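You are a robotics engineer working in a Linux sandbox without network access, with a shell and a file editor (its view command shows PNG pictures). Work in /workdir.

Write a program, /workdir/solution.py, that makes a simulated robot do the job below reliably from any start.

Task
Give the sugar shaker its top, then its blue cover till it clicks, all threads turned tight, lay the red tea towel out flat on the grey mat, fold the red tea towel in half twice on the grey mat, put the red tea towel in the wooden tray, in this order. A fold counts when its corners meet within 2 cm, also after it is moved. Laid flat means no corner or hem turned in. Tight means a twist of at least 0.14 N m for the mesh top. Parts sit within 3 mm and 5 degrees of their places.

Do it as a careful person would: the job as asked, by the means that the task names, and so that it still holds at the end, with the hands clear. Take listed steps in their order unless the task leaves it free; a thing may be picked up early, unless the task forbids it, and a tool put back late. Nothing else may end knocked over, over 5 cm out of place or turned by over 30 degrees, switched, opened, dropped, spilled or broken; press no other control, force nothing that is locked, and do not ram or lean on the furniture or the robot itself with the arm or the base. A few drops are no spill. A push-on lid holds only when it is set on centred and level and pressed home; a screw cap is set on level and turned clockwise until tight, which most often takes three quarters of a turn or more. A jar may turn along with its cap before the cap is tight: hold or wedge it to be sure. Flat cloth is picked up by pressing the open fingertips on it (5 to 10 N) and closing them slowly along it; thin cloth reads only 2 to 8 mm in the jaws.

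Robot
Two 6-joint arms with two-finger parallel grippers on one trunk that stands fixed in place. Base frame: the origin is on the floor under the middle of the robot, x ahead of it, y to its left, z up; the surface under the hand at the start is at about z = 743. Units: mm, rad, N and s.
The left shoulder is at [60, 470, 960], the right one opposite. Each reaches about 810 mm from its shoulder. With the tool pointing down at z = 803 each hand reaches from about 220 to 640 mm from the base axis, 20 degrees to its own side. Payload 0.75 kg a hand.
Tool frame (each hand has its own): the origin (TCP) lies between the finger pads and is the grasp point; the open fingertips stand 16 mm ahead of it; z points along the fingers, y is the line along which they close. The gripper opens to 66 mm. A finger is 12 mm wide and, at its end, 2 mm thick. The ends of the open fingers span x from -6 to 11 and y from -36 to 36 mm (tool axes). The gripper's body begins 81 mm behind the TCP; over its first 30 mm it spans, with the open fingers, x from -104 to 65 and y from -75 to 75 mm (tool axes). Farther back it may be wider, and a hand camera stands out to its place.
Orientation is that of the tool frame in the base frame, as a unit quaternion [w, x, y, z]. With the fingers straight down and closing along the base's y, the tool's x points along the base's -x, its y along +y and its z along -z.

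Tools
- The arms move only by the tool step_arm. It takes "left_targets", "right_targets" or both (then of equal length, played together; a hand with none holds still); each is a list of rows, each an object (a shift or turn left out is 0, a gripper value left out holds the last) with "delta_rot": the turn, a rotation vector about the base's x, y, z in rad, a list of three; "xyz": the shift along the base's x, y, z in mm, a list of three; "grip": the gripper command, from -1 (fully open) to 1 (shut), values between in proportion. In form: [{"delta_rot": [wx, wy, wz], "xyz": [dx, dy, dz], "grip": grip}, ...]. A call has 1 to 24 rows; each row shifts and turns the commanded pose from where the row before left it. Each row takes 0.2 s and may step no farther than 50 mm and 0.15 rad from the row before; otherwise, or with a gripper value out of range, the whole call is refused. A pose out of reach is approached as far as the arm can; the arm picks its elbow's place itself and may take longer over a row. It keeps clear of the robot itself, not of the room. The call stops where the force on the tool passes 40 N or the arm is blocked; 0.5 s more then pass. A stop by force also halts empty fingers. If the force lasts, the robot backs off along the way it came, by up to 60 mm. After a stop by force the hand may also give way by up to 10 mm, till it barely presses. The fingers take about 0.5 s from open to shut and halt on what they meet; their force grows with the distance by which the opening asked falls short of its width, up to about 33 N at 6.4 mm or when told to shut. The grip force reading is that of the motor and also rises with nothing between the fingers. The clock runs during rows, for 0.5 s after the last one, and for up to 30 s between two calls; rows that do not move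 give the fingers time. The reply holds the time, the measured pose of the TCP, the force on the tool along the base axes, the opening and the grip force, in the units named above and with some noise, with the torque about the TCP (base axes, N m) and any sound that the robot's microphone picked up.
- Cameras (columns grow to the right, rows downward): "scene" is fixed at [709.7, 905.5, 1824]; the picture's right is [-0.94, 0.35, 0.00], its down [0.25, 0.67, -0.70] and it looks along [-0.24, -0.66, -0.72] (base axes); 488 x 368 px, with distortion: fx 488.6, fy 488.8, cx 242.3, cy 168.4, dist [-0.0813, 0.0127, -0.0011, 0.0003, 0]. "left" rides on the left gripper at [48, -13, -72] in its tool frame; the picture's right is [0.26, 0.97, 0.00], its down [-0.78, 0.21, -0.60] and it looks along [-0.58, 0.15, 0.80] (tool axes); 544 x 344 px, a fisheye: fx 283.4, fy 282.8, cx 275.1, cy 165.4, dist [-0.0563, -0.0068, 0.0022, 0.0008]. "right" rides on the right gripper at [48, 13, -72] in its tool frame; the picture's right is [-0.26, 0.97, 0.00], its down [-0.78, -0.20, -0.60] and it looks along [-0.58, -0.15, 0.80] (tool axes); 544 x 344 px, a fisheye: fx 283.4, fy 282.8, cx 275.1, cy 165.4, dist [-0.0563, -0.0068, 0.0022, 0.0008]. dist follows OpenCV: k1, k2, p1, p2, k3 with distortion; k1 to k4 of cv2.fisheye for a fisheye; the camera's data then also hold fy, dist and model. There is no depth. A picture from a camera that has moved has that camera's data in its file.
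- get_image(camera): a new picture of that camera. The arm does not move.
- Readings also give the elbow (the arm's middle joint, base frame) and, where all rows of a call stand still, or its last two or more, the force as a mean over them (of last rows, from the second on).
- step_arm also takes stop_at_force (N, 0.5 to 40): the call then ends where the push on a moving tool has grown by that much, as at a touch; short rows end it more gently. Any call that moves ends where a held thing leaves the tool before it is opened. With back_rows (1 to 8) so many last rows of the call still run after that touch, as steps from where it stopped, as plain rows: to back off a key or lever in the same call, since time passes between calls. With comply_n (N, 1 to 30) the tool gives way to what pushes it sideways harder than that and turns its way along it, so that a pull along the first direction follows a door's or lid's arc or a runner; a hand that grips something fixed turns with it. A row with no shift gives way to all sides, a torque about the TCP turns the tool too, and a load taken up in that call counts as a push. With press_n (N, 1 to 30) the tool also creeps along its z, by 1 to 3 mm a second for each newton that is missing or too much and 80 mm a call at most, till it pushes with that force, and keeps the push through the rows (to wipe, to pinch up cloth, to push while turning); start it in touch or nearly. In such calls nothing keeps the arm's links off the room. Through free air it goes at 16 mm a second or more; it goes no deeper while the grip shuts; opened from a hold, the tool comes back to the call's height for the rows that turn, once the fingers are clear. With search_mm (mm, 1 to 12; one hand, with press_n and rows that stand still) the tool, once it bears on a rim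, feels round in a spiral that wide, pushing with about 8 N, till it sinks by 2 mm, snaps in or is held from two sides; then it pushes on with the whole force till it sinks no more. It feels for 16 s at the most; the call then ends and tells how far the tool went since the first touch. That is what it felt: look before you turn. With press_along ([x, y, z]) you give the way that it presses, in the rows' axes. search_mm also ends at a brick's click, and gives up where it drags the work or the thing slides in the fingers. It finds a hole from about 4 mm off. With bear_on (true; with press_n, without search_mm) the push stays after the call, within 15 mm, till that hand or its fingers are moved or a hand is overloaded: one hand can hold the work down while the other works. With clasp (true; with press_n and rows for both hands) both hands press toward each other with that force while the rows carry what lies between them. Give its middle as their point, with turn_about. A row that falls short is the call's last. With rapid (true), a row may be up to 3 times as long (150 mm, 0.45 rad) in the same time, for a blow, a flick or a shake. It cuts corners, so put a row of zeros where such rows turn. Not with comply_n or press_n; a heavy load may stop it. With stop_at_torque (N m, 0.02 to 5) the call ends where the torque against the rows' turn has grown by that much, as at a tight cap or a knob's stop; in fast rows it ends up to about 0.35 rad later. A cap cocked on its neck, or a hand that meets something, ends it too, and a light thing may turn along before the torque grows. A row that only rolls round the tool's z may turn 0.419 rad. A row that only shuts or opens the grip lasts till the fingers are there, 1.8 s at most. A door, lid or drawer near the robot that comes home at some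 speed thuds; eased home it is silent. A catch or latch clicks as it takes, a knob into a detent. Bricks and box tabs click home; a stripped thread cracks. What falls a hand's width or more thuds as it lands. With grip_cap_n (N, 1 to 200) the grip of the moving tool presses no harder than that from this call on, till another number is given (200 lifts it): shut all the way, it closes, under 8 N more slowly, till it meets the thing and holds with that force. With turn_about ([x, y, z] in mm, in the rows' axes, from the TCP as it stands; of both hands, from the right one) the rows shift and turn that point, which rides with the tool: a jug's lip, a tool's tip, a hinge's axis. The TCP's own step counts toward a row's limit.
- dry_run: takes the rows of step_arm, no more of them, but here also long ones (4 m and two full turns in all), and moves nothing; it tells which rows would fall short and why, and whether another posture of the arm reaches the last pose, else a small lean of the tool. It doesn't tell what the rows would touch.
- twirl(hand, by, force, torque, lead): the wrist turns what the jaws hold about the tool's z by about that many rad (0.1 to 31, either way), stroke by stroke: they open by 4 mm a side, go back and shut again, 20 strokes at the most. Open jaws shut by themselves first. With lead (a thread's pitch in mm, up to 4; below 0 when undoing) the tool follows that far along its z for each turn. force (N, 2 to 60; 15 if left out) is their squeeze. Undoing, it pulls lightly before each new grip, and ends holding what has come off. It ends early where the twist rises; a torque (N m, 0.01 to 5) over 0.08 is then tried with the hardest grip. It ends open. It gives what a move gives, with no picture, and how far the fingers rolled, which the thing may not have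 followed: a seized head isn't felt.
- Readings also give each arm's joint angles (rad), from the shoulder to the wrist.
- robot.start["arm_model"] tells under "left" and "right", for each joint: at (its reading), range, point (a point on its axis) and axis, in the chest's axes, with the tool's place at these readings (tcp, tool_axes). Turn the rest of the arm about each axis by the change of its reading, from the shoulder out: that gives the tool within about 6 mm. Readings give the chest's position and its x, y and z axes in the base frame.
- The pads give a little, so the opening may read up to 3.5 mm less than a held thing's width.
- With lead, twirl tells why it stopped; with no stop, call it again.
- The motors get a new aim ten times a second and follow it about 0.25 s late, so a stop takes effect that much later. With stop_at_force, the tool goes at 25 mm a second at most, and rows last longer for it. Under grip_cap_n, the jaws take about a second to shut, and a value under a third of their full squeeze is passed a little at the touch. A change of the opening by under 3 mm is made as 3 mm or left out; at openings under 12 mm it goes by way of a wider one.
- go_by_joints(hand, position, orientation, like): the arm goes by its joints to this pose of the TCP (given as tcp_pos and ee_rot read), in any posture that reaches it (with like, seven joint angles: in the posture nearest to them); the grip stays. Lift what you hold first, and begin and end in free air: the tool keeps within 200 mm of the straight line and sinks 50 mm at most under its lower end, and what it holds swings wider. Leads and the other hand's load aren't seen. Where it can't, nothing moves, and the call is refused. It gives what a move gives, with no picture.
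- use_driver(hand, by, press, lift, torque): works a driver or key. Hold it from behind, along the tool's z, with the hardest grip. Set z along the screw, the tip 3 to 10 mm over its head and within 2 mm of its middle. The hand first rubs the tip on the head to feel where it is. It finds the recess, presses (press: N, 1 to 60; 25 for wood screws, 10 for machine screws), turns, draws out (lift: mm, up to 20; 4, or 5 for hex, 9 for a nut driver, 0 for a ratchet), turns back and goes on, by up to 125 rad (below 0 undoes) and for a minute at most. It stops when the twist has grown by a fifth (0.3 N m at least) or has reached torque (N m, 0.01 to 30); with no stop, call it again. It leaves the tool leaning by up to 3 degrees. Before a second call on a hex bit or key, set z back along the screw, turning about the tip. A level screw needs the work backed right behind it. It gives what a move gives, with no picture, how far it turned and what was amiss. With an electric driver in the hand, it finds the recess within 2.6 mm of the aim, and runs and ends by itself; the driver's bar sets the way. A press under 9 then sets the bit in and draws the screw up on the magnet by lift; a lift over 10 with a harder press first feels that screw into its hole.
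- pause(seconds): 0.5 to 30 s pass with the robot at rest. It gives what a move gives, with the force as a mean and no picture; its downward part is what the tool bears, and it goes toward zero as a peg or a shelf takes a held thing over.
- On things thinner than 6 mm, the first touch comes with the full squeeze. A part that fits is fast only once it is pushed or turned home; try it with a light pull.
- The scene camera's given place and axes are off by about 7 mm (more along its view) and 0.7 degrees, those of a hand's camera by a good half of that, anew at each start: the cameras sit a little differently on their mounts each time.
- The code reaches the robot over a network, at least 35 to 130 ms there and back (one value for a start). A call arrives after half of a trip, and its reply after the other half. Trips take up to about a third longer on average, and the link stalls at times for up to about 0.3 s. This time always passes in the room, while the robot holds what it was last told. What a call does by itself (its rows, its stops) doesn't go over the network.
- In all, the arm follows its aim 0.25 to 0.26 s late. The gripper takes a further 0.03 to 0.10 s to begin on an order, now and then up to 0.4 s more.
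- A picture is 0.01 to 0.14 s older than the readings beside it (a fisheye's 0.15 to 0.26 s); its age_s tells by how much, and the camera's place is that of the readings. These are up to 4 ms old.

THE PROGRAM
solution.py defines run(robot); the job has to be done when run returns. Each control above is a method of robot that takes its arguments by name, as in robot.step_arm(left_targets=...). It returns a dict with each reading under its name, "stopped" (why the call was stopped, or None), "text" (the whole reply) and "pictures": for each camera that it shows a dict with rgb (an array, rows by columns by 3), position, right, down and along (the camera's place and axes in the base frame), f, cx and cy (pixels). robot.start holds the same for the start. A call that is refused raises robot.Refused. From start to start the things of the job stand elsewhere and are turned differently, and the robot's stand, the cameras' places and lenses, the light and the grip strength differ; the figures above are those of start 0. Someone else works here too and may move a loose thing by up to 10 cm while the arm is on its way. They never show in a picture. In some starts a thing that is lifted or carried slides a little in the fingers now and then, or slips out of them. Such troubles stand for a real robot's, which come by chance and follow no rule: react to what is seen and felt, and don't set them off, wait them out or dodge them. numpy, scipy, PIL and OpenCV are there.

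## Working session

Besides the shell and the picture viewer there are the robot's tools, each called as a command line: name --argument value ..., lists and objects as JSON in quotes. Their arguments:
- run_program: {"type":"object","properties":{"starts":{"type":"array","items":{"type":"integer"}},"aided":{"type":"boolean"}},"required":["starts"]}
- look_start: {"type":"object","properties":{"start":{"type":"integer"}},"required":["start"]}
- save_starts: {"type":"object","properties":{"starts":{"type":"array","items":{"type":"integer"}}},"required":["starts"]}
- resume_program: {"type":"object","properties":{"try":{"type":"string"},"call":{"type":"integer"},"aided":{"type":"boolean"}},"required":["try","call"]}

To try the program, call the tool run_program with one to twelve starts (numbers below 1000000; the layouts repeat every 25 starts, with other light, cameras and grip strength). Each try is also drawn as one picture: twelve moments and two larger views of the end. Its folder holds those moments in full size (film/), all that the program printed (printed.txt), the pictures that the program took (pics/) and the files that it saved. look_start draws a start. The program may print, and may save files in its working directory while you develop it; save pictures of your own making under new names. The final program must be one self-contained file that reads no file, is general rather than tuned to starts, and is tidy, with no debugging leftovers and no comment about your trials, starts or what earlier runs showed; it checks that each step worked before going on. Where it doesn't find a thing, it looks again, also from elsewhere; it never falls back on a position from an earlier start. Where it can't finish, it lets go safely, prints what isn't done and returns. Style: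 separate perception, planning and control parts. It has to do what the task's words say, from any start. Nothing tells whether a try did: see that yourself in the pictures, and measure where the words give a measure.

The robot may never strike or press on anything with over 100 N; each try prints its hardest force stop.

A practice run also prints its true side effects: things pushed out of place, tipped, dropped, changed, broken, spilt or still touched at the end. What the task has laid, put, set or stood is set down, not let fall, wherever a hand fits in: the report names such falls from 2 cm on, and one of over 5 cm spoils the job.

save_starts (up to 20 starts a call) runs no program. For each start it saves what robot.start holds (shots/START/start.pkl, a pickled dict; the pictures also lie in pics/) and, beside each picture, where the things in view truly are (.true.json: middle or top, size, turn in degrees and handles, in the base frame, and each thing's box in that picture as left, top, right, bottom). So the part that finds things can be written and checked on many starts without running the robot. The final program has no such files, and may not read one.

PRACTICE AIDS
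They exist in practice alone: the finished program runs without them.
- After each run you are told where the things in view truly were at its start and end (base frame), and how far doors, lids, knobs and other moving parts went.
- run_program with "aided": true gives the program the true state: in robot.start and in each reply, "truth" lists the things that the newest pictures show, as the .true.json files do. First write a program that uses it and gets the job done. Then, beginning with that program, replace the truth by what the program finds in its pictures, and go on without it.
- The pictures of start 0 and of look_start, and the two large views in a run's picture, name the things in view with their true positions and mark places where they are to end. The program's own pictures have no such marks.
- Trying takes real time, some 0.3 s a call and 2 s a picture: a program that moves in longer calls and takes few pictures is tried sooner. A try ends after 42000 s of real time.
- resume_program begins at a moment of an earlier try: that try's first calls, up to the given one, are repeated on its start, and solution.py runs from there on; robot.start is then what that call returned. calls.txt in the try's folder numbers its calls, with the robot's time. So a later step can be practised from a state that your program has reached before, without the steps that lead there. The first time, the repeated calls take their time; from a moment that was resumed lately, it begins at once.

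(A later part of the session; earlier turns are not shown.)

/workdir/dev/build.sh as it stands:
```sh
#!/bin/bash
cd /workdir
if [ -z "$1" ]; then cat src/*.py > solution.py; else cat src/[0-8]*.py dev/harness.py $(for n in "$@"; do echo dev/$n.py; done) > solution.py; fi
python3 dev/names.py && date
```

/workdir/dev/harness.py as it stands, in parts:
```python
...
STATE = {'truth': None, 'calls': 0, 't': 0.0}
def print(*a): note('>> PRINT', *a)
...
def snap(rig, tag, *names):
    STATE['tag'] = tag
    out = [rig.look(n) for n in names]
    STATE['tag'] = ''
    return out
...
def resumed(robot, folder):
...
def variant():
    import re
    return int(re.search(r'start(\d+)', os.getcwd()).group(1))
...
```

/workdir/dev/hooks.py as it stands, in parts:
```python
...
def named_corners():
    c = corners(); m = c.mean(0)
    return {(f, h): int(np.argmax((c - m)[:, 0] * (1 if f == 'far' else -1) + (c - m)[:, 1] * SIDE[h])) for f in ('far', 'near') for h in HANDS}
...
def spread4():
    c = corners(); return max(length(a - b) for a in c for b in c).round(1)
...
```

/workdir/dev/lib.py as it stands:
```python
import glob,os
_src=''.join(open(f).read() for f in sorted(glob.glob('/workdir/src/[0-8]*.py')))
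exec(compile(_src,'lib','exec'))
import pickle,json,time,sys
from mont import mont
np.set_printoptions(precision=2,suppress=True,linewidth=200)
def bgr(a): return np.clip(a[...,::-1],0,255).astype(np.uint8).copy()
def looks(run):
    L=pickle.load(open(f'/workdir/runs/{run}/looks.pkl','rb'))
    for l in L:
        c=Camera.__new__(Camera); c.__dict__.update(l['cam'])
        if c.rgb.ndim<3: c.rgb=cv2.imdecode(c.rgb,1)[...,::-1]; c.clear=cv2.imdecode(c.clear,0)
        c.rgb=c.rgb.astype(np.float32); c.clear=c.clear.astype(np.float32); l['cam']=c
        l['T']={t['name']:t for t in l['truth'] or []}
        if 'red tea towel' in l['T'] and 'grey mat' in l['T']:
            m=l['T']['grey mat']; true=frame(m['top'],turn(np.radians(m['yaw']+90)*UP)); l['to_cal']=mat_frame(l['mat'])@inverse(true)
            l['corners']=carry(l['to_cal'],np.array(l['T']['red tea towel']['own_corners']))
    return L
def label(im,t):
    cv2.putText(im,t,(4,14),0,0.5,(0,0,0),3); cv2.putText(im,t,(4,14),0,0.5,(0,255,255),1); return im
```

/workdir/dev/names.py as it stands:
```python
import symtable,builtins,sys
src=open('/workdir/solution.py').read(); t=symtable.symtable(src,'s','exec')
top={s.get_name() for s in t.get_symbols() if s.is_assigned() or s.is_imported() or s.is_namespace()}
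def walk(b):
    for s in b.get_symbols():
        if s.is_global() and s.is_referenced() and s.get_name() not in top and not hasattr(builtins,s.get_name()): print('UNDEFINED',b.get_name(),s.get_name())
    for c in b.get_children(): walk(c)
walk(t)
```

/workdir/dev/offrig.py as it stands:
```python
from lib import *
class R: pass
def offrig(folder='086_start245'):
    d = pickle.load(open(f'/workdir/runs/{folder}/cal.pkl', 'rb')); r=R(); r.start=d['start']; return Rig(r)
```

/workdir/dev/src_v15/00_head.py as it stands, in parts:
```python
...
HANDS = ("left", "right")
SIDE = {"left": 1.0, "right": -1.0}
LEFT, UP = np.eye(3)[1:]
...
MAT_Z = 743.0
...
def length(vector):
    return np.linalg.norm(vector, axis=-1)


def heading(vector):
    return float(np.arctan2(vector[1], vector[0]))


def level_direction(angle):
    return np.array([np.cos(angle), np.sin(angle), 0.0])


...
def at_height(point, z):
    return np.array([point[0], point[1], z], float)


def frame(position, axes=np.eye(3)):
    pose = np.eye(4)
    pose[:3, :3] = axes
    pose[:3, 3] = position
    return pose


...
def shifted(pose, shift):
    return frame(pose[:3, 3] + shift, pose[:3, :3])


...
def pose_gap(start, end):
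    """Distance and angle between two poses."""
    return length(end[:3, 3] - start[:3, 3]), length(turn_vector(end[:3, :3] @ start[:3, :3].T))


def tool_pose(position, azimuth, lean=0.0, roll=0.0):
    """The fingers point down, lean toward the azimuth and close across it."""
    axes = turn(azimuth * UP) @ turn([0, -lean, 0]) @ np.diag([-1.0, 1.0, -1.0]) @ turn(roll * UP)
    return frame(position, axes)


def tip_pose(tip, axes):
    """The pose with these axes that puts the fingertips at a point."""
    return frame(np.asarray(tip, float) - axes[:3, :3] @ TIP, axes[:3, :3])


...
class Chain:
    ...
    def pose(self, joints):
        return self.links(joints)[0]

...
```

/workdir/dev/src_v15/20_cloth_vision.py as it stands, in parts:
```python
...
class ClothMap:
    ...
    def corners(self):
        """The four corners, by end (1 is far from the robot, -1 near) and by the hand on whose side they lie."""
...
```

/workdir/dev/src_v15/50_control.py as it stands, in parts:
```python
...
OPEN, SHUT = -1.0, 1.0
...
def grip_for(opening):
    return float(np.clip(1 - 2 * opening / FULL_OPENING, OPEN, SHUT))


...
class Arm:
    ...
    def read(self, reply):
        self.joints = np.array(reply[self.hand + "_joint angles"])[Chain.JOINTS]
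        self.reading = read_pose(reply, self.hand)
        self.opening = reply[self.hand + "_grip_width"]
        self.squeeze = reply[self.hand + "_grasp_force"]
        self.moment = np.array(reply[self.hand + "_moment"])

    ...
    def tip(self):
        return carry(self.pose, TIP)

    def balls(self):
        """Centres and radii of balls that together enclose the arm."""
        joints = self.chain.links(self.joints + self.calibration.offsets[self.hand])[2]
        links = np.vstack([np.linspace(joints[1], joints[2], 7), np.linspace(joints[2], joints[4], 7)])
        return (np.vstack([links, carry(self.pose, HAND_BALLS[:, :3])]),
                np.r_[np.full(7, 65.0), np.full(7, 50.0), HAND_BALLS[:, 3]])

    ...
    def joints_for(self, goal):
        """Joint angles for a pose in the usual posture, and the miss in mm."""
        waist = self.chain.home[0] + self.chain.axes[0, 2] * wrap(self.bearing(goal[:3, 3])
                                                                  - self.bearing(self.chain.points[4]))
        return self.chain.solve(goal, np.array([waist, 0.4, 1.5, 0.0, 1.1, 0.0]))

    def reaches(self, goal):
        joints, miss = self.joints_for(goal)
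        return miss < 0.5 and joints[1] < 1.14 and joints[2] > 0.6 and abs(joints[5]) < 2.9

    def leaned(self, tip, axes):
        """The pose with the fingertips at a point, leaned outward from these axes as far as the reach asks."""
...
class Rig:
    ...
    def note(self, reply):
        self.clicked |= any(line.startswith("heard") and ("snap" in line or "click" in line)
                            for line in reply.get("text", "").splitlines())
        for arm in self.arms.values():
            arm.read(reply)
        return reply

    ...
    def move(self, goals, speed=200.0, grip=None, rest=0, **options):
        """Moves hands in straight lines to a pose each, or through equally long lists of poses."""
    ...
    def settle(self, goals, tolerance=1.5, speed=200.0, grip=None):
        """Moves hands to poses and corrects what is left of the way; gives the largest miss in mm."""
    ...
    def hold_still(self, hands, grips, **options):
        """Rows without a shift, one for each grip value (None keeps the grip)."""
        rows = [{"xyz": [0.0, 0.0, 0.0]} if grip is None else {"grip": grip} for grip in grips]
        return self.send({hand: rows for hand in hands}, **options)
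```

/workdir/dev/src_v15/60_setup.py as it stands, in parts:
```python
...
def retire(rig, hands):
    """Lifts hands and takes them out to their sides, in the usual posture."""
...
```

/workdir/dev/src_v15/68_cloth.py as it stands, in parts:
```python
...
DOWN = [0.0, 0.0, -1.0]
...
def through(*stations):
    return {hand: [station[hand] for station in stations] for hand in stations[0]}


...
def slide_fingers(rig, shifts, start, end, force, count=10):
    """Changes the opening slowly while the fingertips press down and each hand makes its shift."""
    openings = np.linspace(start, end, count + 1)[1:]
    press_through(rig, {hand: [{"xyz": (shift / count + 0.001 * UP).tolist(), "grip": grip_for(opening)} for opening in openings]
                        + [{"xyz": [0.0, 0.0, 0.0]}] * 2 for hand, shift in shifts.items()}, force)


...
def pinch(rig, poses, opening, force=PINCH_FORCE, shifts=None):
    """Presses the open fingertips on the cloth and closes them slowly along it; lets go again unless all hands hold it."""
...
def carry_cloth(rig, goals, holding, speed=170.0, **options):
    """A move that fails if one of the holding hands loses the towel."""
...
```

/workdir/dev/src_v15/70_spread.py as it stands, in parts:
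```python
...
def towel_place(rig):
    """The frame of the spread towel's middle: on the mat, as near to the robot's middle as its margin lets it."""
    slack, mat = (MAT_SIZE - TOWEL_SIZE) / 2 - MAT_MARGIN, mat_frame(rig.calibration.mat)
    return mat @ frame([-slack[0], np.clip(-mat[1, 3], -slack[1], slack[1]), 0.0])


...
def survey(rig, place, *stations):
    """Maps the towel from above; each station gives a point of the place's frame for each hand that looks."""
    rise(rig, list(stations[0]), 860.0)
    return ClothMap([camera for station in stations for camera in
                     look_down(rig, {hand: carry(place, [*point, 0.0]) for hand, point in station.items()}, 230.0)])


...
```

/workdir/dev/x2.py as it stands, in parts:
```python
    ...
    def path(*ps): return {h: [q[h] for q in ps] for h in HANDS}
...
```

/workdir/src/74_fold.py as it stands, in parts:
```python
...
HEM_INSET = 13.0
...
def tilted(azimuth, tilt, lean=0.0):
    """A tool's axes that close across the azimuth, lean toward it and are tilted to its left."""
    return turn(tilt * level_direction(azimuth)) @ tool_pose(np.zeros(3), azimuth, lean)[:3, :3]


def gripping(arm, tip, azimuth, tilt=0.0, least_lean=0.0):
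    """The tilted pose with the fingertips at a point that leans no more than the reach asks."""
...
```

```bash
cd /workdir/dev && cat > /tmp/t.py <<'EOF'
import sys; sys.path.insert(0,'/workdir/dev')
from offrig import *
rig=offrig()
def least(arm,tip,az,tilt=0,lean=None):
    for v in np.arange(-0.0,1.3,0.05):
        p=tip_pose(tip,tilted(az,tilt,v) if lean is None else tilted(az,tilt*v,lean))
        if arm.reaches(p) and arm.reaches(shifted(p,20*UP)): return round(float(v),2), arm.joints_for(p)[0][3:].round(1).tolist()
    return None
print('pick leans')
for p in ((551,-41),(551,21),(601,-91),(297,-41),(297,21),(347,-91),(470,20),(470,-40),(520,-25),(520,-80),(292,20),(342,-25)):
    print(p,[least(a,[*p,745],0) for a in rig.arms.values()],[least(a,[*p,900],0) for a in rig.arms.values()])
for name,far,span,lf,ln,ys,pts in (('fold1','right',254,0.5,0.1,(20,-40),((594,225),(644,225),(520,175),(450,130),(310,8))),('fold1','left',254,0.7,0.1,(20,),((594,225),(644,225),(520,175),(450,130),(310,8))),('fold2','left',179,0.2,0.45,(0,),((559,155),(609,155),(484,110),(324,8))),('fold2','right',179,0.2,0.45,(-30,),((559,155),(609,155),(484,110),(324,8)))):
  for y in ys:
    print(name,far,y)
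    for x,h in pts:
        print('  ',x,h,[least(a,[x,y+SIDE[hd]*span/2,743+h],SIDE[far]*np.pi/2,-SIDE[far],lf if hd==far else ln) for hd,a in rig.arms.items()])
EOF
python3 /tmp/t.py
```

```text
pick leans
(551, -41) [None, (0.5, [-0.5, 0.9, 1.0])] [(1.15, [-1.2, 1.0, 1.5]), (0.55, [-0.4, 1.2, 0.9])]
(551, 21) [(0.7, [-0.8, 0.8, 1.3]), None] [(0.65, [-0.5, 1.1, 1.0]), (0.95, [-0.9, 1.0, 1.3])]
(601, -91) [None, (0.5, [-0.4, 0.9, 0.9])] [None, (0.55, [-0.4, 1.1, 0.8])]
(297, -41) [(-0.0, [0.0, 1.2, 1.1]), (-0.0, [0.0, 0.9, 1.1])] [(-0.0, [0.0, 1.6, 1.1]), (-0.0, [0.0, 1.3, 1.1])]
(297, 21) [(-0.0, [0.0, 1.0, 1.1]), (-0.0, [0.0, 1.1, 1.1])] [(-0.0, [0.0, 1.4, 1.1]), (-0.0, [0.0, 1.5, 1.1])]
(347, -91) [None, (-0.0, [0.0, 0.9, 0.9])] [(0.75, [-0.7, 1.3, 1.4]), (-0.0, [0.0, 1.3, 0.9])]
(470, 20) [(0.2, [-0.2, 1.2, 0.9]), (0.5, [-0.5, 1.0, 1.2])] [(0.3, [-0.2, 1.4, 0.9]), (0.55, [-0.5, 1.3, 1.1])]
(470, -40) [None, (0.1, [-0.1, 1.2, 0.9])] [(0.7, [-0.7, 1.2, 1.2]), (0.2, [-0.2, 1.5, 0.9])]
(520, -25) [None, (0.45, [-0.4, 1.0, 1.1])] [(0.8, [-0.7, 1.1, 1.2]), (0.5, [-0.4, 1.2, 1.0])]
(520, -80) [None, (0.15, [-0.1, 1.2, 0.8])] [None, (0.25, [-0.2, 1.4, 0.8])]
(292, 20) [(-0.0, [0.0, 1.0, 1.1]), (-0.0, [0.0, 1.1, 1.1])] [(-0.0, [0.0, 1.4, 1.1]), (-0.0, [0.0, 1.5, 1.1])]
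(342, -25) [(-0.0, [0.0, 1.2, 1.0]), (-0.0, [0.0, 1.1, 1.0])] [(0.05, [-0.0, 1.6, 1.1]), (-0.0, [0.0, 1.4, 1.0])]
fold1 right 20
   594 225 [(0.4, [-0.1, 1.3, -1.0]), None]
   644 225 [(0.6, [-0.3, 1.1, -1.0]), None]
   520 175 [(-0.0, [0.1, 1.5, -1.0]), (0.65, [-0.8, 1.6, 2.7])]
   450 130 [(-0.0, [0.1, 1.2, -0.9]), (0.25, [-0.5, 1.7, 2.6])]
   310 8 [(-0.0, [0.1, 0.6, -0.8]), (-0.0, [-0.2, 1.5, 2.7])]
fold1 right -40
   594 225 [(0.6, [-0.3, 1.1, -0.8]), (0.8, [-0.9, 1.5, 2.7])]
   644 225 [(0.8, [-0.5, 0.9, -0.7]), (1.1, [-1.2, 1.3, 2.9])]
   520 175 [(0.15, [-0.0, 1.4, -0.9]), (0.3, [-0.6, 1.7, 2.4])]
   450 130 [(-0.0, [0.1, 1.3, -0.8]), (-0.0, [-0.3, 1.8, 2.4])]
   310 8 [(-0.0, [0.1, 0.7, -0.7]), (-0.0, [-0.3, 1.3, 2.7])]
fold1 left 20
   594 225 [None, (0.5, [-0.2, 1.2, -0.9])]
   644 225 [None, (0.75, [-0.4, 0.9, -0.8])]
   520 175 [(0.65, [-0.9, 1.7, 2.7]), (0.1, [0.0, 1.5, -0.9])]
   450 130 [(0.2, [-0.6, 1.9, 2.5]), (-0.0, [0.1, 1.3, -0.9])]
   310 8 [(-0.0, [-0.3, 1.6, 2.7]), (-0.0, [0.1, 0.7, -0.7])]
fold2 left 0
   559 155 [(0.55, [-0.6, 1.3, 2.5]), (0.05, [0.4, 1.3, -1.1])]
   609 155 [(0.8, [-0.8, 1.1, 2.7]), (0.3, [0.3, 1.0, -1.2])]
   484 110 [(0.15, [-0.2, 1.5, 2.4]), (-0.0, [0.4, 1.0, -1.2])]
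   324 8 [(-0.0, [-0.1, 1.1, 2.6]), (-0.0, [0.8, 0.4, -1.4])]
fold2 right -30
   559 155 [(0.15, [0.3, 1.2, -1.1]), (0.4, [-0.4, 1.4, 2.4])]
   609 155 [(0.4, [0.2, 0.9, -1.1]), (0.65, [-0.6, 1.2, 2.5])]
   484 110 [(-0.0, [0.4, 1.0, -1.1]), (-0.0, [-0.1, 1.6, 2.3])]
   324 8 [(-0.0, [0.7, 0.4, -1.3]), (-0.0, [-0.1, 1.1, 2.6])]
```

```bash
cd /workdir && cat > dev/n11.py <<'EOF'
LIMIT = 1e9
def rel4(rig, tag, *cams):
    snap(rig, tag, *(cams or ('scene',))); c = corners()[STATE['order']]
    note('>> REL', tag, c[0].round().astype(int).tolist(), (c[1:] - c[0]).round().astype(int).tolist(), 's', spread4(), [(a.opening, round(a.squeeze)) for a in rig.arms.values()])
def set_order(rig):
    snap(rig, 'start', 'scene'); n = named_corners(); STATE['order'] = [n[k] for k in (('near', 'left'), ('near', 'right'), ('far', 'left'), ('far', 'right'))]
FIRST = (((-5, 70, 0, 0), (-40, 160, 15, 0), (-90, 215, 50, 0), (-150, 220, 80, 0), (-205, 215, 90, -0.2)),
         ((-185, 195, 90, -0.2), (-140, 178, 90, -0.1), (-80, 145, 90, 0), (-20, 92, 90, 0), (30, 38, 90, 0), (50, 18, 90, 0)), (68, 8, 90, 0))
SECOND = (((-20, 60, 0, 0), (-10, 150, 15, 0), (30, 165, 70, 0), (135, 155, 90, 0.45)),
          ((122, 132, 90, 0.4), (60, 113, 90, 0.15), (5, 85, 90, 0), (-35, 52, 90, 0), (-80, 18, 90, 0)), (-100, 8, 90, 0))
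def hang_fold(rig, path, leans, y, sign):
    place = towel_place(rig)
    span = length(rig.arms["left"].tip - rig.arms["right"].tip); note('>> span', span)
    def station(x, height, angle, tilt):
        azimuth = heading(place[:3, 0]) - np.radians(angle)
        middle = np.array([place[0, 3] + x, y, MAT_Z + height])
        return {hand: arm.leaned(middle - SIDE[hand] * span / 2 * level_direction(azimuth), tilted(azimuth, tilt, leans[hand])) for hand, arm in rig.arms.items()}
    carry_cloth(rig, through(*[station(*p) for p in path[0]]), HANDS, speed=120.0, rest=4); rel4(rig, 'hang')
    carry_cloth(rig, through(*[station(*p) for p in path[1]]), HANDS, speed=100.0)
    rig.settle(station(*path[2]), speed=80.0, tolerance=3.0); rel4(rig, 'laid')
    rig.hold_still(HANDS, [grip_for(16)])
    rig.move({hand: arm.leaned(arm.tip + 70 * UP + 25 * sign * place[:3, 0], arm.pose) for hand, arm in rig.arms.items()}, speed=80.0)
    rel4(rig, 'free')
def take_line(rig, near, far, leans, opening=46.0):
    azimuth = heading(far - near); way = level_direction(azimuth)
    poses = {hand: gripping(rig.arms[hand], at_height(p, MAT_Z + 2) + SIDE[hand] * HEM_INSET * way, azimuth, 0.0, leans[hand]) for hand, p in zip(HANDS, (near, far))}
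    rig.move({hand: shifted(pose, 130 * UP + SIDE[hand] * 90 * LEFT) for hand, pose in poses.items()})
    pinch(rig, poses, opening)
    return poses, {hand: float(np.arccos(min(-pose[2, 2], 1))) for hand, pose in poses.items()}
def apart(rig):
    rig.move({hand: tool_pose([380.0, SIDE[hand] * 260, 900.0], 0.0) for hand in HANDS})
def first_fold(rig):
    cloth = survey(rig, towel_place(rig), *({hand: (x, SIDE[hand] * y) for hand in HANDS} for x, y in ((115, 185), (-125, 165))))
    c = cloth.corners()
    _, leans = take_line(rig, *[(c[end, 'left'].tip + c[end, 'right'].tip) / 2 for end in (-1, 1)], {'left': 0.1, 'right': 0.0})
    hang_fold(rig, FIRST, leans, -55.0, 1); apart(rig)
def half_corners(rig):
    place = frame([towel_place(rig)[0, 3] - 15, -55, MAT_Z])
    c = survey(rig, place, *({hand: (x, SIDE[hand] * y) for hand in HANDS} for x, y in ((85, 165), (-95, 155)))).corners()
    note('>> HALF', [k.tip.round().tolist() for k in c.values()]); return c
def experiment(robot):
    rig = resumed(robot, '100_start%d' % variant()); set_order(rig)
    first_fold(rig); c = half_corners(rig)
    poses, leans = take_line(rig, *[(c[end, 'left'].tip + c[end, 'right'].tip) / 2 for end in (-1, 1)], {'left': 0.55, 'right': 0.0}, 52.0)
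    rel4(rig, 'pinched', *HANDS)
    for k in range(3):
        thin = [hand for hand, arm in rig.arms.items() if arm.opening < 3.1]
        if not thin: break
        rig.move({hand: shifted(pose, 30 * UP) for hand, pose in poses.items()}, speed=80.0); rel4(rig, 'tent', *HANDS)
        rig.move({hand: shifted(pose, 8 * UP) for hand, pose in poses.items()}, speed=80.0)
        hand = thin[-1]
        rig.hold_still([hand], [grip_for(52.0)]); rig.move({hand: poses[hand]}, speed=60.0)
        rig.hold_still([hand], [None] * 3, press_n=5.0, press_along=DOWN)
        slide_fingers(rig, {hand: np.zeros(3)}, 52.0, 0.0, 5.0)
        rig.hold_still([hand], [grip_for(rig.arms[hand].opening + 4), SHUT, None]); rel4(rig, 'again', *HANDS)
    hang_fold(rig, SECOND, leans, -30.0, -1); apart(rig); retire(rig, ['left'])
    survey(rig, frame([370, -30, MAT_Z]), {"right": (0, 60)}, {"right": (0, -60)})
EOF
dev/build.sh hooks n11; cd dev; cat > /tmp/t.py <<'EOF'
import sys; sys.path.insert(0,'/workdir/dev')
from offrig import *
rig=offrig()
src=open('/workdir/dev/n11.py').read(); exec(src[src.index('FIRST ='):src.index('def hang_fold')])
for path,span,leans,y in ((FIRST,254,{'left':0.1,'right':0.5},-55),(SECOND,179,{'left':0.55,'right':0.15},-30)):
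  for x,h,a,t in (*path[0],*path[1],path[2]):
    az=-np.radians(a); m=np.array([424+x,y,743+h]); out=[]; B=[]
    for hand,arm in rig.arms.items():
        ax=tilted(az,t,leans[hand]); p=arm.leaned(m-SIDE[hand]*span/2*level_direction(az),ax)
        arm.joints=arm.joints_for(p)[0]; arm.reading=p; B.append(arm.balls())
        out.append((round(float(pose_gap(p,frame(p[:3,3],ax))[1]),2),arm.joints[3:].round(1).tolist()))
    print(x,h,a,t,out,round(float((length(B[0][0][:,None]-B[1][0])-B[0][1][:,None]-B[1][1]).min())))
EOF
python3 /tmp/t.py
```

```text
UNDEFINED rehang_packet unhand
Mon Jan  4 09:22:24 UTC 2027
-5 70 0 0 [(0.0, [-0.1, 1.3, 1.2]), (0.0, [-0.4, 1.0, 1.0])] -1
-40 160 15 0 [(0.0, [-0.1, 1.3, 1.0]), (0.0, [-0.5, 1.2, 1.3])] 2
-90 215 50 0 [(0.0, [-0.0, 1.3, 0.3]), (0.0, [-0.5, 1.5, 1.9])] 2
-150 220 80 0 [(0.0, [0.0, 1.3, -0.3]), (0.0, [-0.3, 1.7, 2.5])] 2
-205 215 90 -0.2 [(0.0, [0.2, 1.4, -0.5]), (0.0, [-0.1, 1.8, 2.6])] 2
-185 195 90 -0.2 [(0.0, [0.2, 1.3, -0.6]), (0.0, [-0.1, 1.8, 2.6])] 2
-140 178 90 -0.1 [(0.0, [0.1, 1.3, -0.6]), (0.0, [-0.2, 1.7, 2.6])] 2
-80 145 90 0 [(0.0, [0.1, 1.2, -0.7]), (0.0, [-0.3, 1.6, 2.6])] 2
-20 92 90 0 [(0.0, [0.1, 1.1, -0.8]), (0.0, [-0.3, 1.5, 2.5])] 2
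30 38 90 0 [(0.0, [0.1, 1.1, -0.8]), (0.0, [-0.3, 1.5, 2.4])] 2
50 18 90 0 [(0.0, [0.1, 1.1, -0.9]), (0.0, [-0.4, 1.6, 2.4])] 2
68 8 90 0 [(0.0, [0.1, 1.2, -0.9]), (0.0, [-0.4, 1.6, 2.4])] 2
-20 60 0 0 [(0.0, [-0.6, 1.0, 1.6]), (0.05, [-0.1, 1.3, 0.9])] 29
-10 150 15 0 [(0.0, [-0.6, 0.9, 1.3]), (0.1, [-0.1, 1.4, 1.1])] 28
30 165 70 0 [(0.0, [0.4, 0.7, -0.7]), (0.0, [-0.1, 1.7, 2.0])] 31
135 155 90 0.45 [(0.0, [0.4, 0.6, -1.3]), (0.0, [-0.4, 1.3, 2.5])] 31
122 132 90 0.4 [(0.0, [0.4, 0.6, -1.3]), (0.0, [-0.4, 1.2, 2.5])] 31
60 113 90 0.15 [(0.0, [0.5, 0.7, -1.3]), (0.0, [-0.2, 1.4, 2.4])] 31
5 85 90 0 [(0.0, [0.6, 0.8, -1.3]), (0.0, [-0.1, 1.3, 2.4])] 31
-35 52 90 0 [(0.0, [0.7, 0.6, -1.4]), (0.0, [-0.1, 1.2, 2.5])] 31
-80 18 90 0 [(0.0, [0.9, 0.5, -1.6]), (0.0, [-0.1, 1.0, 2.6])] 31
-100 8 90 0 [(0.0, [1.0, 0.4, -1.6]), (0.0, [-0.1, 1.0, 2.6])] 31
```

```bash
cd /workdir && ls src dev | head -150 && wc -l src/*.py && cat dev/n11.py
```

```text
dev:
a1.py
a2.py
a2.txt
a3.py
a4.py
a5.py
a6.py
a7.py
a8.py
b.sh
base.py
build.sh
c1.py
c2.py
calib.pkl
cam.py
clean_070.py
clothx.py
cz.py
e1.py
e2.py
ears.py
ears2.py
ears3.py
ed.py
f1.py
f2.py
f3.py
f4.py
f5.py
facestat.py
flapstat.py
fm.py
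foldstat.py
full.py
fviews.pkl
g.sh
g1.py
g2.py
g3.py
g4.py
g5.py
g6.py
harness.py
hooks.py
hooks2.py
k1.py
k10.py
k11.py
k12.py
k13.py
k14.py
k15.py
k16.py
k17.py
k2.py
k3.py
k4.py
k5.py
k6.py
k7.py
k8.py
k9.py
kin.py
last.sh
layouts.py
laystat.py
lib.py
lr.sh
m1.py
m2.py
mkpin.py
mkpk.py
mont.py
n1.py
n10.py
n11.py
n2.py
n3.py
n4.py
n5.py
n6.py
n7.py
n8.py
n9.py
names.py
offrig.py
offstat.py
ov.py
p1.py
p2.py
p3.py
p4.py
p5.py
p6.py
p7.py
packets.pkl
pinchstat.py
pingap.py
pins.pkl
pk.py
pv.py
pv2.py
q1.py
q2.py
r1.py
r2.py
r3.py
replay.py
rp.py
s1.py
s2.py
s3.py
s4.py
s5.py
sg.sh
sh.py
sh2.py
show.py
src_v1
src_v10
src_v11
src_v12
src_v13
src_v14
src_v15
src_v2
src_v3
src_v4
src_v5
src_v6
src_v7
src_v8
src_v9
st.sh
stripstat.py
t1.py
t2.py
t3.py
t4.py
tops.py
traystat.py
trx.py
tuck.pkl
tuckstat.py
u1.py
u2.py
u3.py
u4.py
   162 src/00_head.py
   272 src/10_camera.py
   230 src/20_cloth_vision.py
   159 src/30_part_vision.py
   241 src/50_control.py
   108 src/60_setup.py
   429 src/65_shaker.py
    94 src/68_cloth.py
   399 src/70_spread.py
   244 src/74_fold.py
    21 src/90_run.py
  2359 total
LIMIT = 1e9
def rel4(rig, tag, *cams):
    snap(rig, tag, *(cams or ('scene',))); c = corners()[STATE['order']]
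    note('>> REL', tag, c[0].round().astype(int).tolist(), (c[1:] - c[0]).round().astype(int).tolist(), 's', spread4(), [(a.opening, round(a.squeeze)) for a in rig.arms.values()])
def set_order(rig):
    snap(rig, 'start', 'scene'); n = named_corners(); STATE['order'] = [n[k] for k in (('near', 'left'), ('near', 'right'), ('far', 'left'), ('far', 'right'))]
FIRST = (((-5, 70, 0, 0), (-40, 160, 15, 0), (-90, 215, 50, 0), (-150, 220, 80, 0), (-205, 215, 90, -0.2)),
         ((-185, 195, 90, -0.2), (-140, 178, 90, -0.1), (-80, 145, 90, 0), (-20, 92, 90, 0), (30, 38, 90, 0), (50, 18, 90, 0)), (68, 8, 90, 0))
SECOND = (((-20, 60, 0, 0), (-10, 150, 15, 0), (30, 165, 70, 0), (135, 155, 90, 0.45)),
          ((122, 132, 90, 0.4), (60, 113, 90, 0.15), (5, 85, 90, 0), (-35, 52, 90, 0), (-80, 18, 90, 0)), (-100, 8, 90, 0))
def hang_fold(rig, path, leans, y, sign):
    place = towel_place(rig)
    span = length(rig.arms["left"].tip - rig.arms["right"].tip); note('>> span', span)
    def station(x, height, angle, tilt):
        azimuth = heading(place[:3, 0]) - np.radians(angle)
        middle = np.array([place[0, 3] + x, y, MAT_Z + height])
        return {hand: arm.leaned(middle - SIDE[hand] * span / 2 * level_direction(azimuth), tilted(azimuth, tilt, leans[hand])) for hand, arm in rig.arms.items()}
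    carry_cloth(rig, through(*[station(*p) for p in path[0]]), HANDS, speed=120.0, rest=4); rel4(rig, 'hang')
    carry_cloth(rig, through(*[station(*p) for p in path[1]]), HANDS, speed=100.0)
    rig.settle(station(*path[2]), speed=80.0, tolerance=3.0); rel4(rig, 'laid')
    rig.hold_still(HANDS, [grip_for(16)])
    rig.move({hand: arm.leaned(arm.tip + 70 * UP + 25 * sign * place[:3, 0], arm.pose) for hand, arm in rig.arms.items()}, speed=80.0)
    rel4(rig, 'free')
def take_line(rig, near, far, leans, opening=46.0):
    azimuth = heading(far - near); way = level_direction(azimuth)
    poses = {hand: gripping(rig.arms[hand], at_height(p, MAT_Z + 2) + SIDE[hand] * HEM_INSET * way, azimuth, 0.0, leans[hand]) for hand, p in zip(HANDS, (near, far))}
    rig.move({hand: shifted(pose, 130 * UP + SIDE[hand] * 90 * LEFT) for hand, pose in poses.items()})
    pinch(rig, poses, opening)
    return poses, {hand: float(np.arccos(min(-pose[2, 2], 1))) for hand, pose in poses.items()}
def apart(rig):
    rig.move({hand: tool_pose([380.0, SIDE[hand] * 260, 900.0], 0.0) for hand in HANDS})
def first_fold(rig):
    cloth = survey(rig, towel_place(rig), *({hand: (x, SIDE[hand] * y) for hand in HANDS} for x, y in ((115, 185), (-125, 165))))
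    c = cloth.corners()
    _, leans = take_line(rig, *[(c[end, 'left'].tip + c[end, 'right'].tip) / 2 for end in (-1, 1)], {'left': 0.1, 'right': 0.0})
    hang_fold(rig, FIRST, leans, -55.0, 1); apart(rig)
def half_corners(rig):
    place = frame([towel_place(rig)[0, 3] - 15, -55, MAT_Z])
    c = survey(rig, place, *({hand: (x, SIDE[hand] * y) for hand in HANDS} for x, y in ((85, 165), (-95, 155)))).corners()
    note('>> HALF', [k.tip.round().tolist() for k in c.values()]); return c
def experiment(robot):
    rig = resumed(robot, '100_start%d' % variant()); set_order(rig)
    first_fold(rig); c = half_corners(rig)
    poses, leans = take_line(rig, *[(c[end, 'left'].tip + c[end, 'right'].tip) / 2 for end in (-1, 1)], {'left': 0.55, 'right': 0.0}, 52.0)
    rel4(rig, 'pinched', *HANDS)
    for k in range(3):
        thin = [hand for hand, arm in rig.arms.items() if arm.opening < 3.1]
        if not thin: break
        rig.move({hand: shifted(pose, 30 * UP) for hand, pose in poses.items()}, speed=80.0); rel4(rig, 'tent', *HANDS)
        rig.move({hand: shifted(pose, 8 * UP) for hand, pose in poses.items()}, speed=80.0)
        hand = thin[-1]
        rig.hold_still([hand], [grip_for(52.0)]); rig.move({hand: poses[hand]}, speed=60.0)
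        rig.hold_still([hand], [None] * 3, press_n=5.0, press_along=DOWN)
        slide_fingers(rig, {hand: np.zeros(3)}, 52.0, 0.0, 5.0)
        rig.hold_still([hand], [grip_for(rig.arms[hand].opening + 4), SHUT, None]); rel4(rig, 'again', *HANDS)
    hang_fold(rig, SECOND, leans, -30.0, -1); apart(rig); retire(rig, ['left'])
    survey(rig, frame([370, -30, MAT_Z]), {"right": (0, 60)}, {"right": (0, -60)})
```

```bash
cd /workdir && cat src/74_fold.py
```

```text
# ======================================================================================
# Planning: folding the towel and putting it away
# ======================================================================================

PACKET_SIZE = np.array([136.0, 203.0])
HEM_INSET = 13.0
CREASE_DEPTH = 22.0
SWING_LEAN = 0.5
WIDEST_STACK = 15.5
HIGHEST_LUMP = 4.5
FAINTEST_CREASE = 0.26
REHANG_LEAN = 0.35
THINNEST_PACKET = 3.0

# The twice folded towel: its corners, from the folded one to the stack of the free ones, how far the free ones lie apart,
# and how high it bulges near them.
Packet = collections.namedtuple("Packet", "tips gap lump")

# The first fold, as legs of places ahead of the towel's middle, heights, and tilts of the left and the right hand; the hems
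# come down at a flat angle, so that they trail.
DRAPE = (((10, 165, 0, 0), (135, 155, 0.45, 0.3)),
         ((122, 129, 0.4, 0.25), (60, 110, 0.15, 0), (5, 82, 0, 0), (-35, 50, 0.2, 0), (-80, 18, 0.4, 0)))
DRAPE_END = (-100, 8, 0.4, 0)

# The second fold, as legs of angles round the crease's middle (degrees), heights, and reaches beyond its half length.
SWING = (((-90, 60, -3), (-88, 135, -3), (-60, 140, -3), (-25, 130, -3)),
         ((10, 105, -3), (45, 72, 2), (65, 55, 6), (77, 45, 9), (88.5, 32, 12)))
SWING_END = (88.6, 10, 14)

# The way of the packet's long creases when it is hung up again, as legs of places ahead of the towel's middle, heights and tilts.
REHANG = (((-55, 70, 0.1), (10, 160, 0), (125, 150, 0.45)),
          ((112, 120, 0.4), (55, 100, 0.15), (5, 74, 0), (-35, 45, 0.1), (-72, 18, 0.1), (-90, 10, 0)))

# The way of the packet's folded corner in the tray's frame, as legs of places and courses (degrees); the packet trails
# behind it and so turns along the tray.
SLED = (((-65, 150, 70, -98), (-68, -30, 70, -92)),
        ((-52, -97, 70, -80), (0, -113, 62, -62), (37, -93, 48, -46), (56, -68, 25, -38)))
SLED_END = (66, -56, 8, -34)


def tilted(azimuth, tilt, lean=0.0):
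    """A tool's axes that close across the azimuth, lean toward it and are tilted to its left."""
    return turn(tilt * level_direction(azimuth)) @ tool_pose(np.zeros(3), azimuth, lean)[:3, :3]


def gripping(arm, tip, azimuth, tilt=0.0, least_lean=0.0):
    """The tilted pose with the fingertips at a point that leans no more than the reach asks."""
    for lean in np.arange(least_lean, 1.2, 0.05):
        pose = tip_pose(tip, tilted(azimuth, tilt, lean))
        if arm.reaches(pose) and arm.reaches(shifted(pose, 20 * UP)):
            return pose
    raise Failure("the towel lies out of reach")


def release_crease(rig, hand, outward):
    arm = rig.arms[hand]
    rig.hold_still([hand], [grip_for(arm.opening + 12)])
    rig.move({hand: arm.leaned(arm.tip + 70 * UP + 25 * outward, arm.pose)}, speed=80.0)


def fold_lengthwise(rig, corners):
    """Lifts the flat towel by the middles of its short hems and lays it down doubled; the hands keep hold."""
    place, poses = towel_place(rig), {}
    leans = {"left": 0.0, "right": SWING_LEAN}
    for hand, arm in rig.arms.items():
        far, near = corners[1, hand].tip, corners[-1, hand].tip
        azimuth = heading(far - near) - np.pi / 2
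        middle = at_height((far + near) / 2, MAT_Z + 2) + SIDE[hand] * HEM_INSET * level_direction(azimuth)
        poses[hand] = gripping(arm, middle, azimuth, 0.0, leans[hand])
    rig.move({"right": [shifted(tool_pose(poses["right"][:3, 3], azimuth), 120 * UP) for azimuth in (0.0, -np.pi / 2)]})
    if not pinch(rig, poses, 46.0):
        raise Failure("the fingers closed without the towel")
    span = length(rig.arms["left"].tip - rig.arms["right"].tip)
    shift = np.clip(rig.calibration.mat[1] - 50, -135.0, -20.0) - place[1, 3]

    def station(x, height, *tilts):
        return {hand: gripping(rig.arms[hand], carry(place, [x, shift + SIDE[hand] * span / 2, height]),
                               heading(-place[:3, 1]), tilt, leans[hand]) for hand, tilt in zip(HANDS, tilts)}

    hanging_up, laying = ([station(*point) for point in leg] for leg in DRAPE)
    carry_cloth(rig, through(lifted(rig, HANDS, 58.0), *hanging_up), HANDS, speed=120.0, rest=3)
    carry_cloth(rig, through(*laying), HANDS, speed=100.0)
    rig.settle(station(*DRAPE_END), speed=80.0, tolerance=3.0)


def pin_end(rig, pivot, radius):
    """Holds the strip's left end down by its hem, near its free corners; gives the strip's half length at them."""
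    arm, (across, along) = rig.arms["left"], pivot[:3, :2].T
    expected = carry(pivot, [PACKET_SIZE[0] + 10, radius + HEM_INSET, 0.0])
    cameras = look_down(rig, {arm.hand: expected - 30 * across}, 190.0)
    corner = ClothMap(cameras).corner(expected, -across - along)
    miss = (corner.tip - expected[:2]) @ pivot[:2, :2]
    if not -4.5 < miss[0] < 6 or abs(miss[1]) > 20 or crease_across(cameras[0], corner) > FAINTEST_CREASE:
        raise Failure("the first fold did not come out square")
    pose = gripping(arm, at_height(corner.tip, MAT_Z + 6) - 28 * across - 12 * along, heading(-along) - 0.4, 0.0, 0.7)
    rig.move({arm.hand: shifted(pose, 50 * UP)}, grip=SHUT)
    rig.settle({arm.hand: shifted(pose, 12 * UP)}, tolerance=2.0, speed=100.0)
    rig.move({arm.hand: pose}, speed=50.0)
    rig.hold_still([arm.hand], [None] * 3, press_n=4.0, press_along=DOWN, bear_on=True)
    return radius + miss[1] - 2


def fold_across(rig):
    """Swings the right end of the crease round the crease's middle onto its left end; gives the packet's frame."""
    arm = rig.arms["right"]
    start, goal = (at_height(rig.arms[hand].tip, MAT_Z) for hand in ("right", "left"))
    pivot = frame((start + goal) / 2, turn((heading(goal - start) - np.pi / 2) * UP))
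    pivot = shifted(pivot, -CREASE_DEPTH * pivot[:3, 0])
    radius = length(goal - start) / 2
    release_crease(rig, "left", -pivot[:3, 0])
    radii = [radius, pin_end(rig, pivot, radius)]

    def station(angle, height, beyond):
        azimuth = heading(pivot[:3, 0]) + np.radians(angle)
        side, reach = np.clip(-(angle + 40) / 45, -1, 1), np.interp(angle, (0, 75), radii) + beyond
        tip = (pivot[:3, 3] + np.sqrt(reach ** 2 - height ** 2) * level_direction(azimuth)
               + side * CREASE_DEPTH * level_direction(azimuth + np.pi / 2) + height * UP)
        return {arm.hand: gripping(arm, tip, azimuth, -0.4 * np.clip(angle / 60, 0, 1), SWING_LEAN)}

    for leg in SWING:
        carry_cloth(rig, through(*[station(*point) for point in leg]), [arm.hand], speed=110.0)
    pin = rig.arms["left"].pose
    rig.move({"left": [shifted(pin, up * UP + left * LEFT) for up, left in ((5, 0), (15, 15), (50, 70))]}, speed=100.0)
    rig.settle(station(*SWING_END), tolerance=2.0, speed=50.0)
    release_crease(rig, arm.hand, -pivot[:3, 0])
    retire(rig, ["left"])
    return pivot @ frame([*PACKET_SIZE / 2, 0.0])


def inspect_packet(rig, place, phase):
    """Measures the twice folded towel, whose free corners are stacked at the frame's far left."""
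    whole = survey(rig, place, {"right": (0, 60)}, {"right": (0, -60)})
    corners = sorted(whole.corners().values(), key=lambda corner: corner.tip @ place[:2, :2] @ PACKET_SIZE)
    tips, stack = np.array([corner.tip for corner in corners]), corners[-1]
    if np.any(np.abs(np.sort(length(tips[:3] - stack.tip)) - [*PACKET_SIZE, length(PACKET_SIZE)]) > [30, 30, 55]):
        return Packet(tips, np.inf, np.inf)
    z = place[2, 3] + 7
    cloth = ClothMap(look_down(rig, {nearest_hand(rig, stack.tip): stack.tip + 28 * stack.inward}, 170.0, 0.0, 0.1), z)
    free = stacked_tips(cloth, cloth.corner(stack.tip, stack.inward), z + 2, phase)
    retire(rig, ["left"])
    return Packet(tips, length(free[:, None] - free).max(), lump_height(whole.cameras + cloth.cameras, tips, place[2, 3]))


def rehang_packet(rig, tips):
    """Hangs the packet up by its long creases, so that its layers fall even, and lays it down again."""
    if abs(length(tips[2] - tips[0]) - PACKET_SIZE[1]) > 30:
        raise Failure("the folded towel does not lie square")
    place, along = towel_place(rig), level_direction(heading(tips[2] - tips[0]))
    across = np.cross(along, UP)
    points = {"left": at_height(tips[2], MAT_Z + 5) - 27 * along, "right": at_height(tips[0], MAT_Z + 5) + 17 * along}
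    poses = {hand: gripping(arm, points[hand] + 11 * across, heading(-SIDE[hand] * along), SIDE[hand] * 0.07, REHANG_LEAN)
             for hand, arm in rig.arms.items()}
    rig.move({hand: shifted(pose, 150 * UP + SIDE[hand] * 40 * LEFT) for hand, pose in poses.items()})
    if not pinch(rig, poses, 50.0, 10.0, {hand: 25 * across + SIDE[hand] * 4 * along for hand in HANDS}):
        return
    if rig.arms["left"].opening < THINNEST_PACKET:
        let_go(rig, HANDS, 30.0)
        return
    span, shift = length(points["left"] - points["right"]) - 2, (points["left"] + points["right"])[1] / 2 - place[1, 3]

    def station(x, height, tilt):
        return {hand: gripping(arm, carry(place, [x, shift + SIDE[hand] * span / 2, height]),
                               heading(-SIDE[hand] * place[:3, 1]), SIDE[hand] * tilt, REHANG_LEAN) for hand, arm in rig.arms.items()}

    hanging_up, laying = ([station(*point) for point in leg] for leg in REHANG)
    carry_cloth(rig, through(*hanging_up), HANDS, speed=120.0, rest=3)
    carry_cloth(rig, through(*laying), HANDS, speed=100.0)
    unhand(rig, station)


def find_tray(rig, hint=None):
    """The tray's frame, from close by."""
    hand = "right"
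    tray = spot_tray([rig.look("scene")], 5.0) if hint is None else hint
    targets = [] if tray is None else [tray[:3, 3]]
    for target in targets + [np.array([x, -450.0, TABLE_Z]) for x in (420.0, 600.0)]:
        for _ in range(3):
            tray = spot_tray(look_twice(rig, hand, target, 330.0), 3.0)
            if tray is None:
                break
            if length((tray[:3, 3] - target)[:2]) < 45:
                return tray
            target = tray[:3, 3]
    raise Failure("the wooden tray was not found")


def shovel_corner(rig, arm, tip, inward):
    """Pushes one finger under a folded corner and clamps all its layers on that finger."""
    hand, shares = arm.hand, np.linspace(0, 1, 11)
    openings, poses = 44.0 - 40.0 * shares, []
    for share, opening in zip(shares, openings):
        pose = gripping(arm, at_height(tip, MAT_Z + 1) + (37 * share - 5) * inward, heading(inward) - np.pi / 2, 0.2 + 0.3 * share ** 2)
        poses.append(shifted(pose, opening / 2 * pose[:3, 1]))
    rig.move({hand: shifted(poses[0], 50 * UP)}, grip=grip_for(openings[0]))
    rig.settle({hand: shifted(poses[0], 14 * UP)}, tolerance=2.0, speed=120.0)
    rig.move({hand: poses[0]}, speed=60.0)
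    rig.hold_still([hand], [None] * 3, press_n=6.0, press_along=DOWN)
    rows = [{"xyz": (after - before)[:3, 3].tolist(), "delta_rot": turn_vector(after[:3, :3] @ before[:3, :3].T).tolist(),
             "grip": grip_for(opening)} for before, after, opening in zip(poses, poses[1:], openings[1:])]
    press_through(rig, {hand: rows + [{"xyz": [0.0, 0.0, 0.0], "grip": SHUT}] * 2}, 6.0)
    rig.hold_still([hand], [None, None])


def put_in_tray(rig, tips):
    """Takes the packet by its folded corner and draws it over the tray's rim; gives the tray's frame."""
    arm, tray = rig.arms["right"], find_tray(rig)
    shovel_corner(rig, arm, tips[0], level_direction(heading(tips[-1] - tips[0])))
    if not holds_cloth(arm):
        raise Failure("the fingers did not get the corner of the folded towel")

    def station(x, y, height, course):
        return {arm.hand: arm.leaned(carry(tray, [x, y, height]), tilted(heading(tray[:3, 0]) + np.radians(course + 90), 0.5))}

    carry_cloth(rig, {arm.hand: shifted(arm.pose, 40 * UP - 20 * LEFT)}, [arm.hand], speed=110.0)
    for leg in SLED:
        carry_cloth(rig, through(*[station(*point) for point in leg]), [arm.hand], speed=110.0)
    rig.settle(station(*SLED_END), tolerance=3.0, speed=50.0)
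    outward = tray[:3, :3] @ level_direction(np.radians(SLED_END[3]))
    rig.move({arm.hand: shifted(arm.pose, 8 * UP + 4 * outward)}, speed=15.0, grip=grip_for(36.0), rest=1)
    rig.move({arm.hand: [arm.leaned(arm.tip + shift, arm.pose) for shift in (8 * UP + 12 * outward, 80 * UP + 25 * outward)]},
             speed=80.0)
    return tray


def check_tray(rig, tray, phase):
    """Looks whether the packet lies square and within the tray's rim."""
    tray = find_tray(rig, tray)
    packet = inspect_packet(rig, tray @ frame(np.zeros(3), turn(np.pi / 2 * UP)), phase)
    if packet.gap > WIDEST_STACK or packet.lump > 2 * HIGHEST_LUMP:
        raise Failure("the folded towel's corners do not meet in the tray")
    tips = (packet.tips - tray[:2, 3]) @ tray[:2, :2]
    if np.any(np.abs(tips) > TRAY_SIZE / 2 + 18) or length(tips.mean(0)) > 58:
        raise Failure("the folded towel does not lie within the tray")


def fold_and_store(rig):
    cloth = spread_towel(rig)
    corners = cloth.corners()
    phase = plaid_phase(cloth, corners[-1, "right"], MAT_Z + 2)[0]
    fold_lengthwise(rig, corners)
    tips = inspect_packet(rig, fold_across(rig), phase)
    check_tray(rig, put_in_tray(rig, tips), phase)
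```

resume_program --try "100_start254" --call 151 --aided true

```text
start 254: the program ran to its end; ended at 366 s after 82 calls; force stops 0; side effects: none; picture: runs/101_start254/film.png
truly, at the start (base frame, mm): shaker can middle [657.0, -384.0, 781.0], turned -100.0 degrees; mesh top middle [618.0, -460.0, 750.0], turned -96.0 degrees; blue cover middle [580.0, 264.0, 746.0], turned -94.0 degrees; red tea towel middle [428.0, 341.0, 762.0], its own corners [[390.0, 315.0, 742.0], [424.0, 227.0, 741.0], [496.0, 242.0, 770.0], [512.0, 443.0, 741.0]], 26% lying open; grey mat top [443.0, -60.0, 743.0], turned -90.0 degrees; linen tray top [414.0, -473.0, 745.0], turned -92.0 degrees; wooden tray middle [414.0, -473.0, 752.0], turned -92.0 degrees
truly, at the end (base frame, mm): shaker can middle [657.0, -384.0, 781.0], turned -100.0 degrees; mesh top middle [618.0, -460.0, 750.0], turned -96.0 degrees; blue cover middle [580.0, 264.0, 746.0], turned -94.0 degrees; red tea towel middle [390.0, -50.0, 751.0], its own corners [[410.0, 93.0, 745.0], [435.0, 78.0, 744.0], [396.0, -39.0, 744.0], [529.0, -63.0, 748.0]], 36% lying open; grey mat top [443.0, -60.0, 743.0], turned -90.0 degrees; linen tray top [414.0, -473.0, 745.0], turned -92.0 degrees; wooden tray middle [414.0, -473.0, 752.0], turned -92.0 degrees
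```

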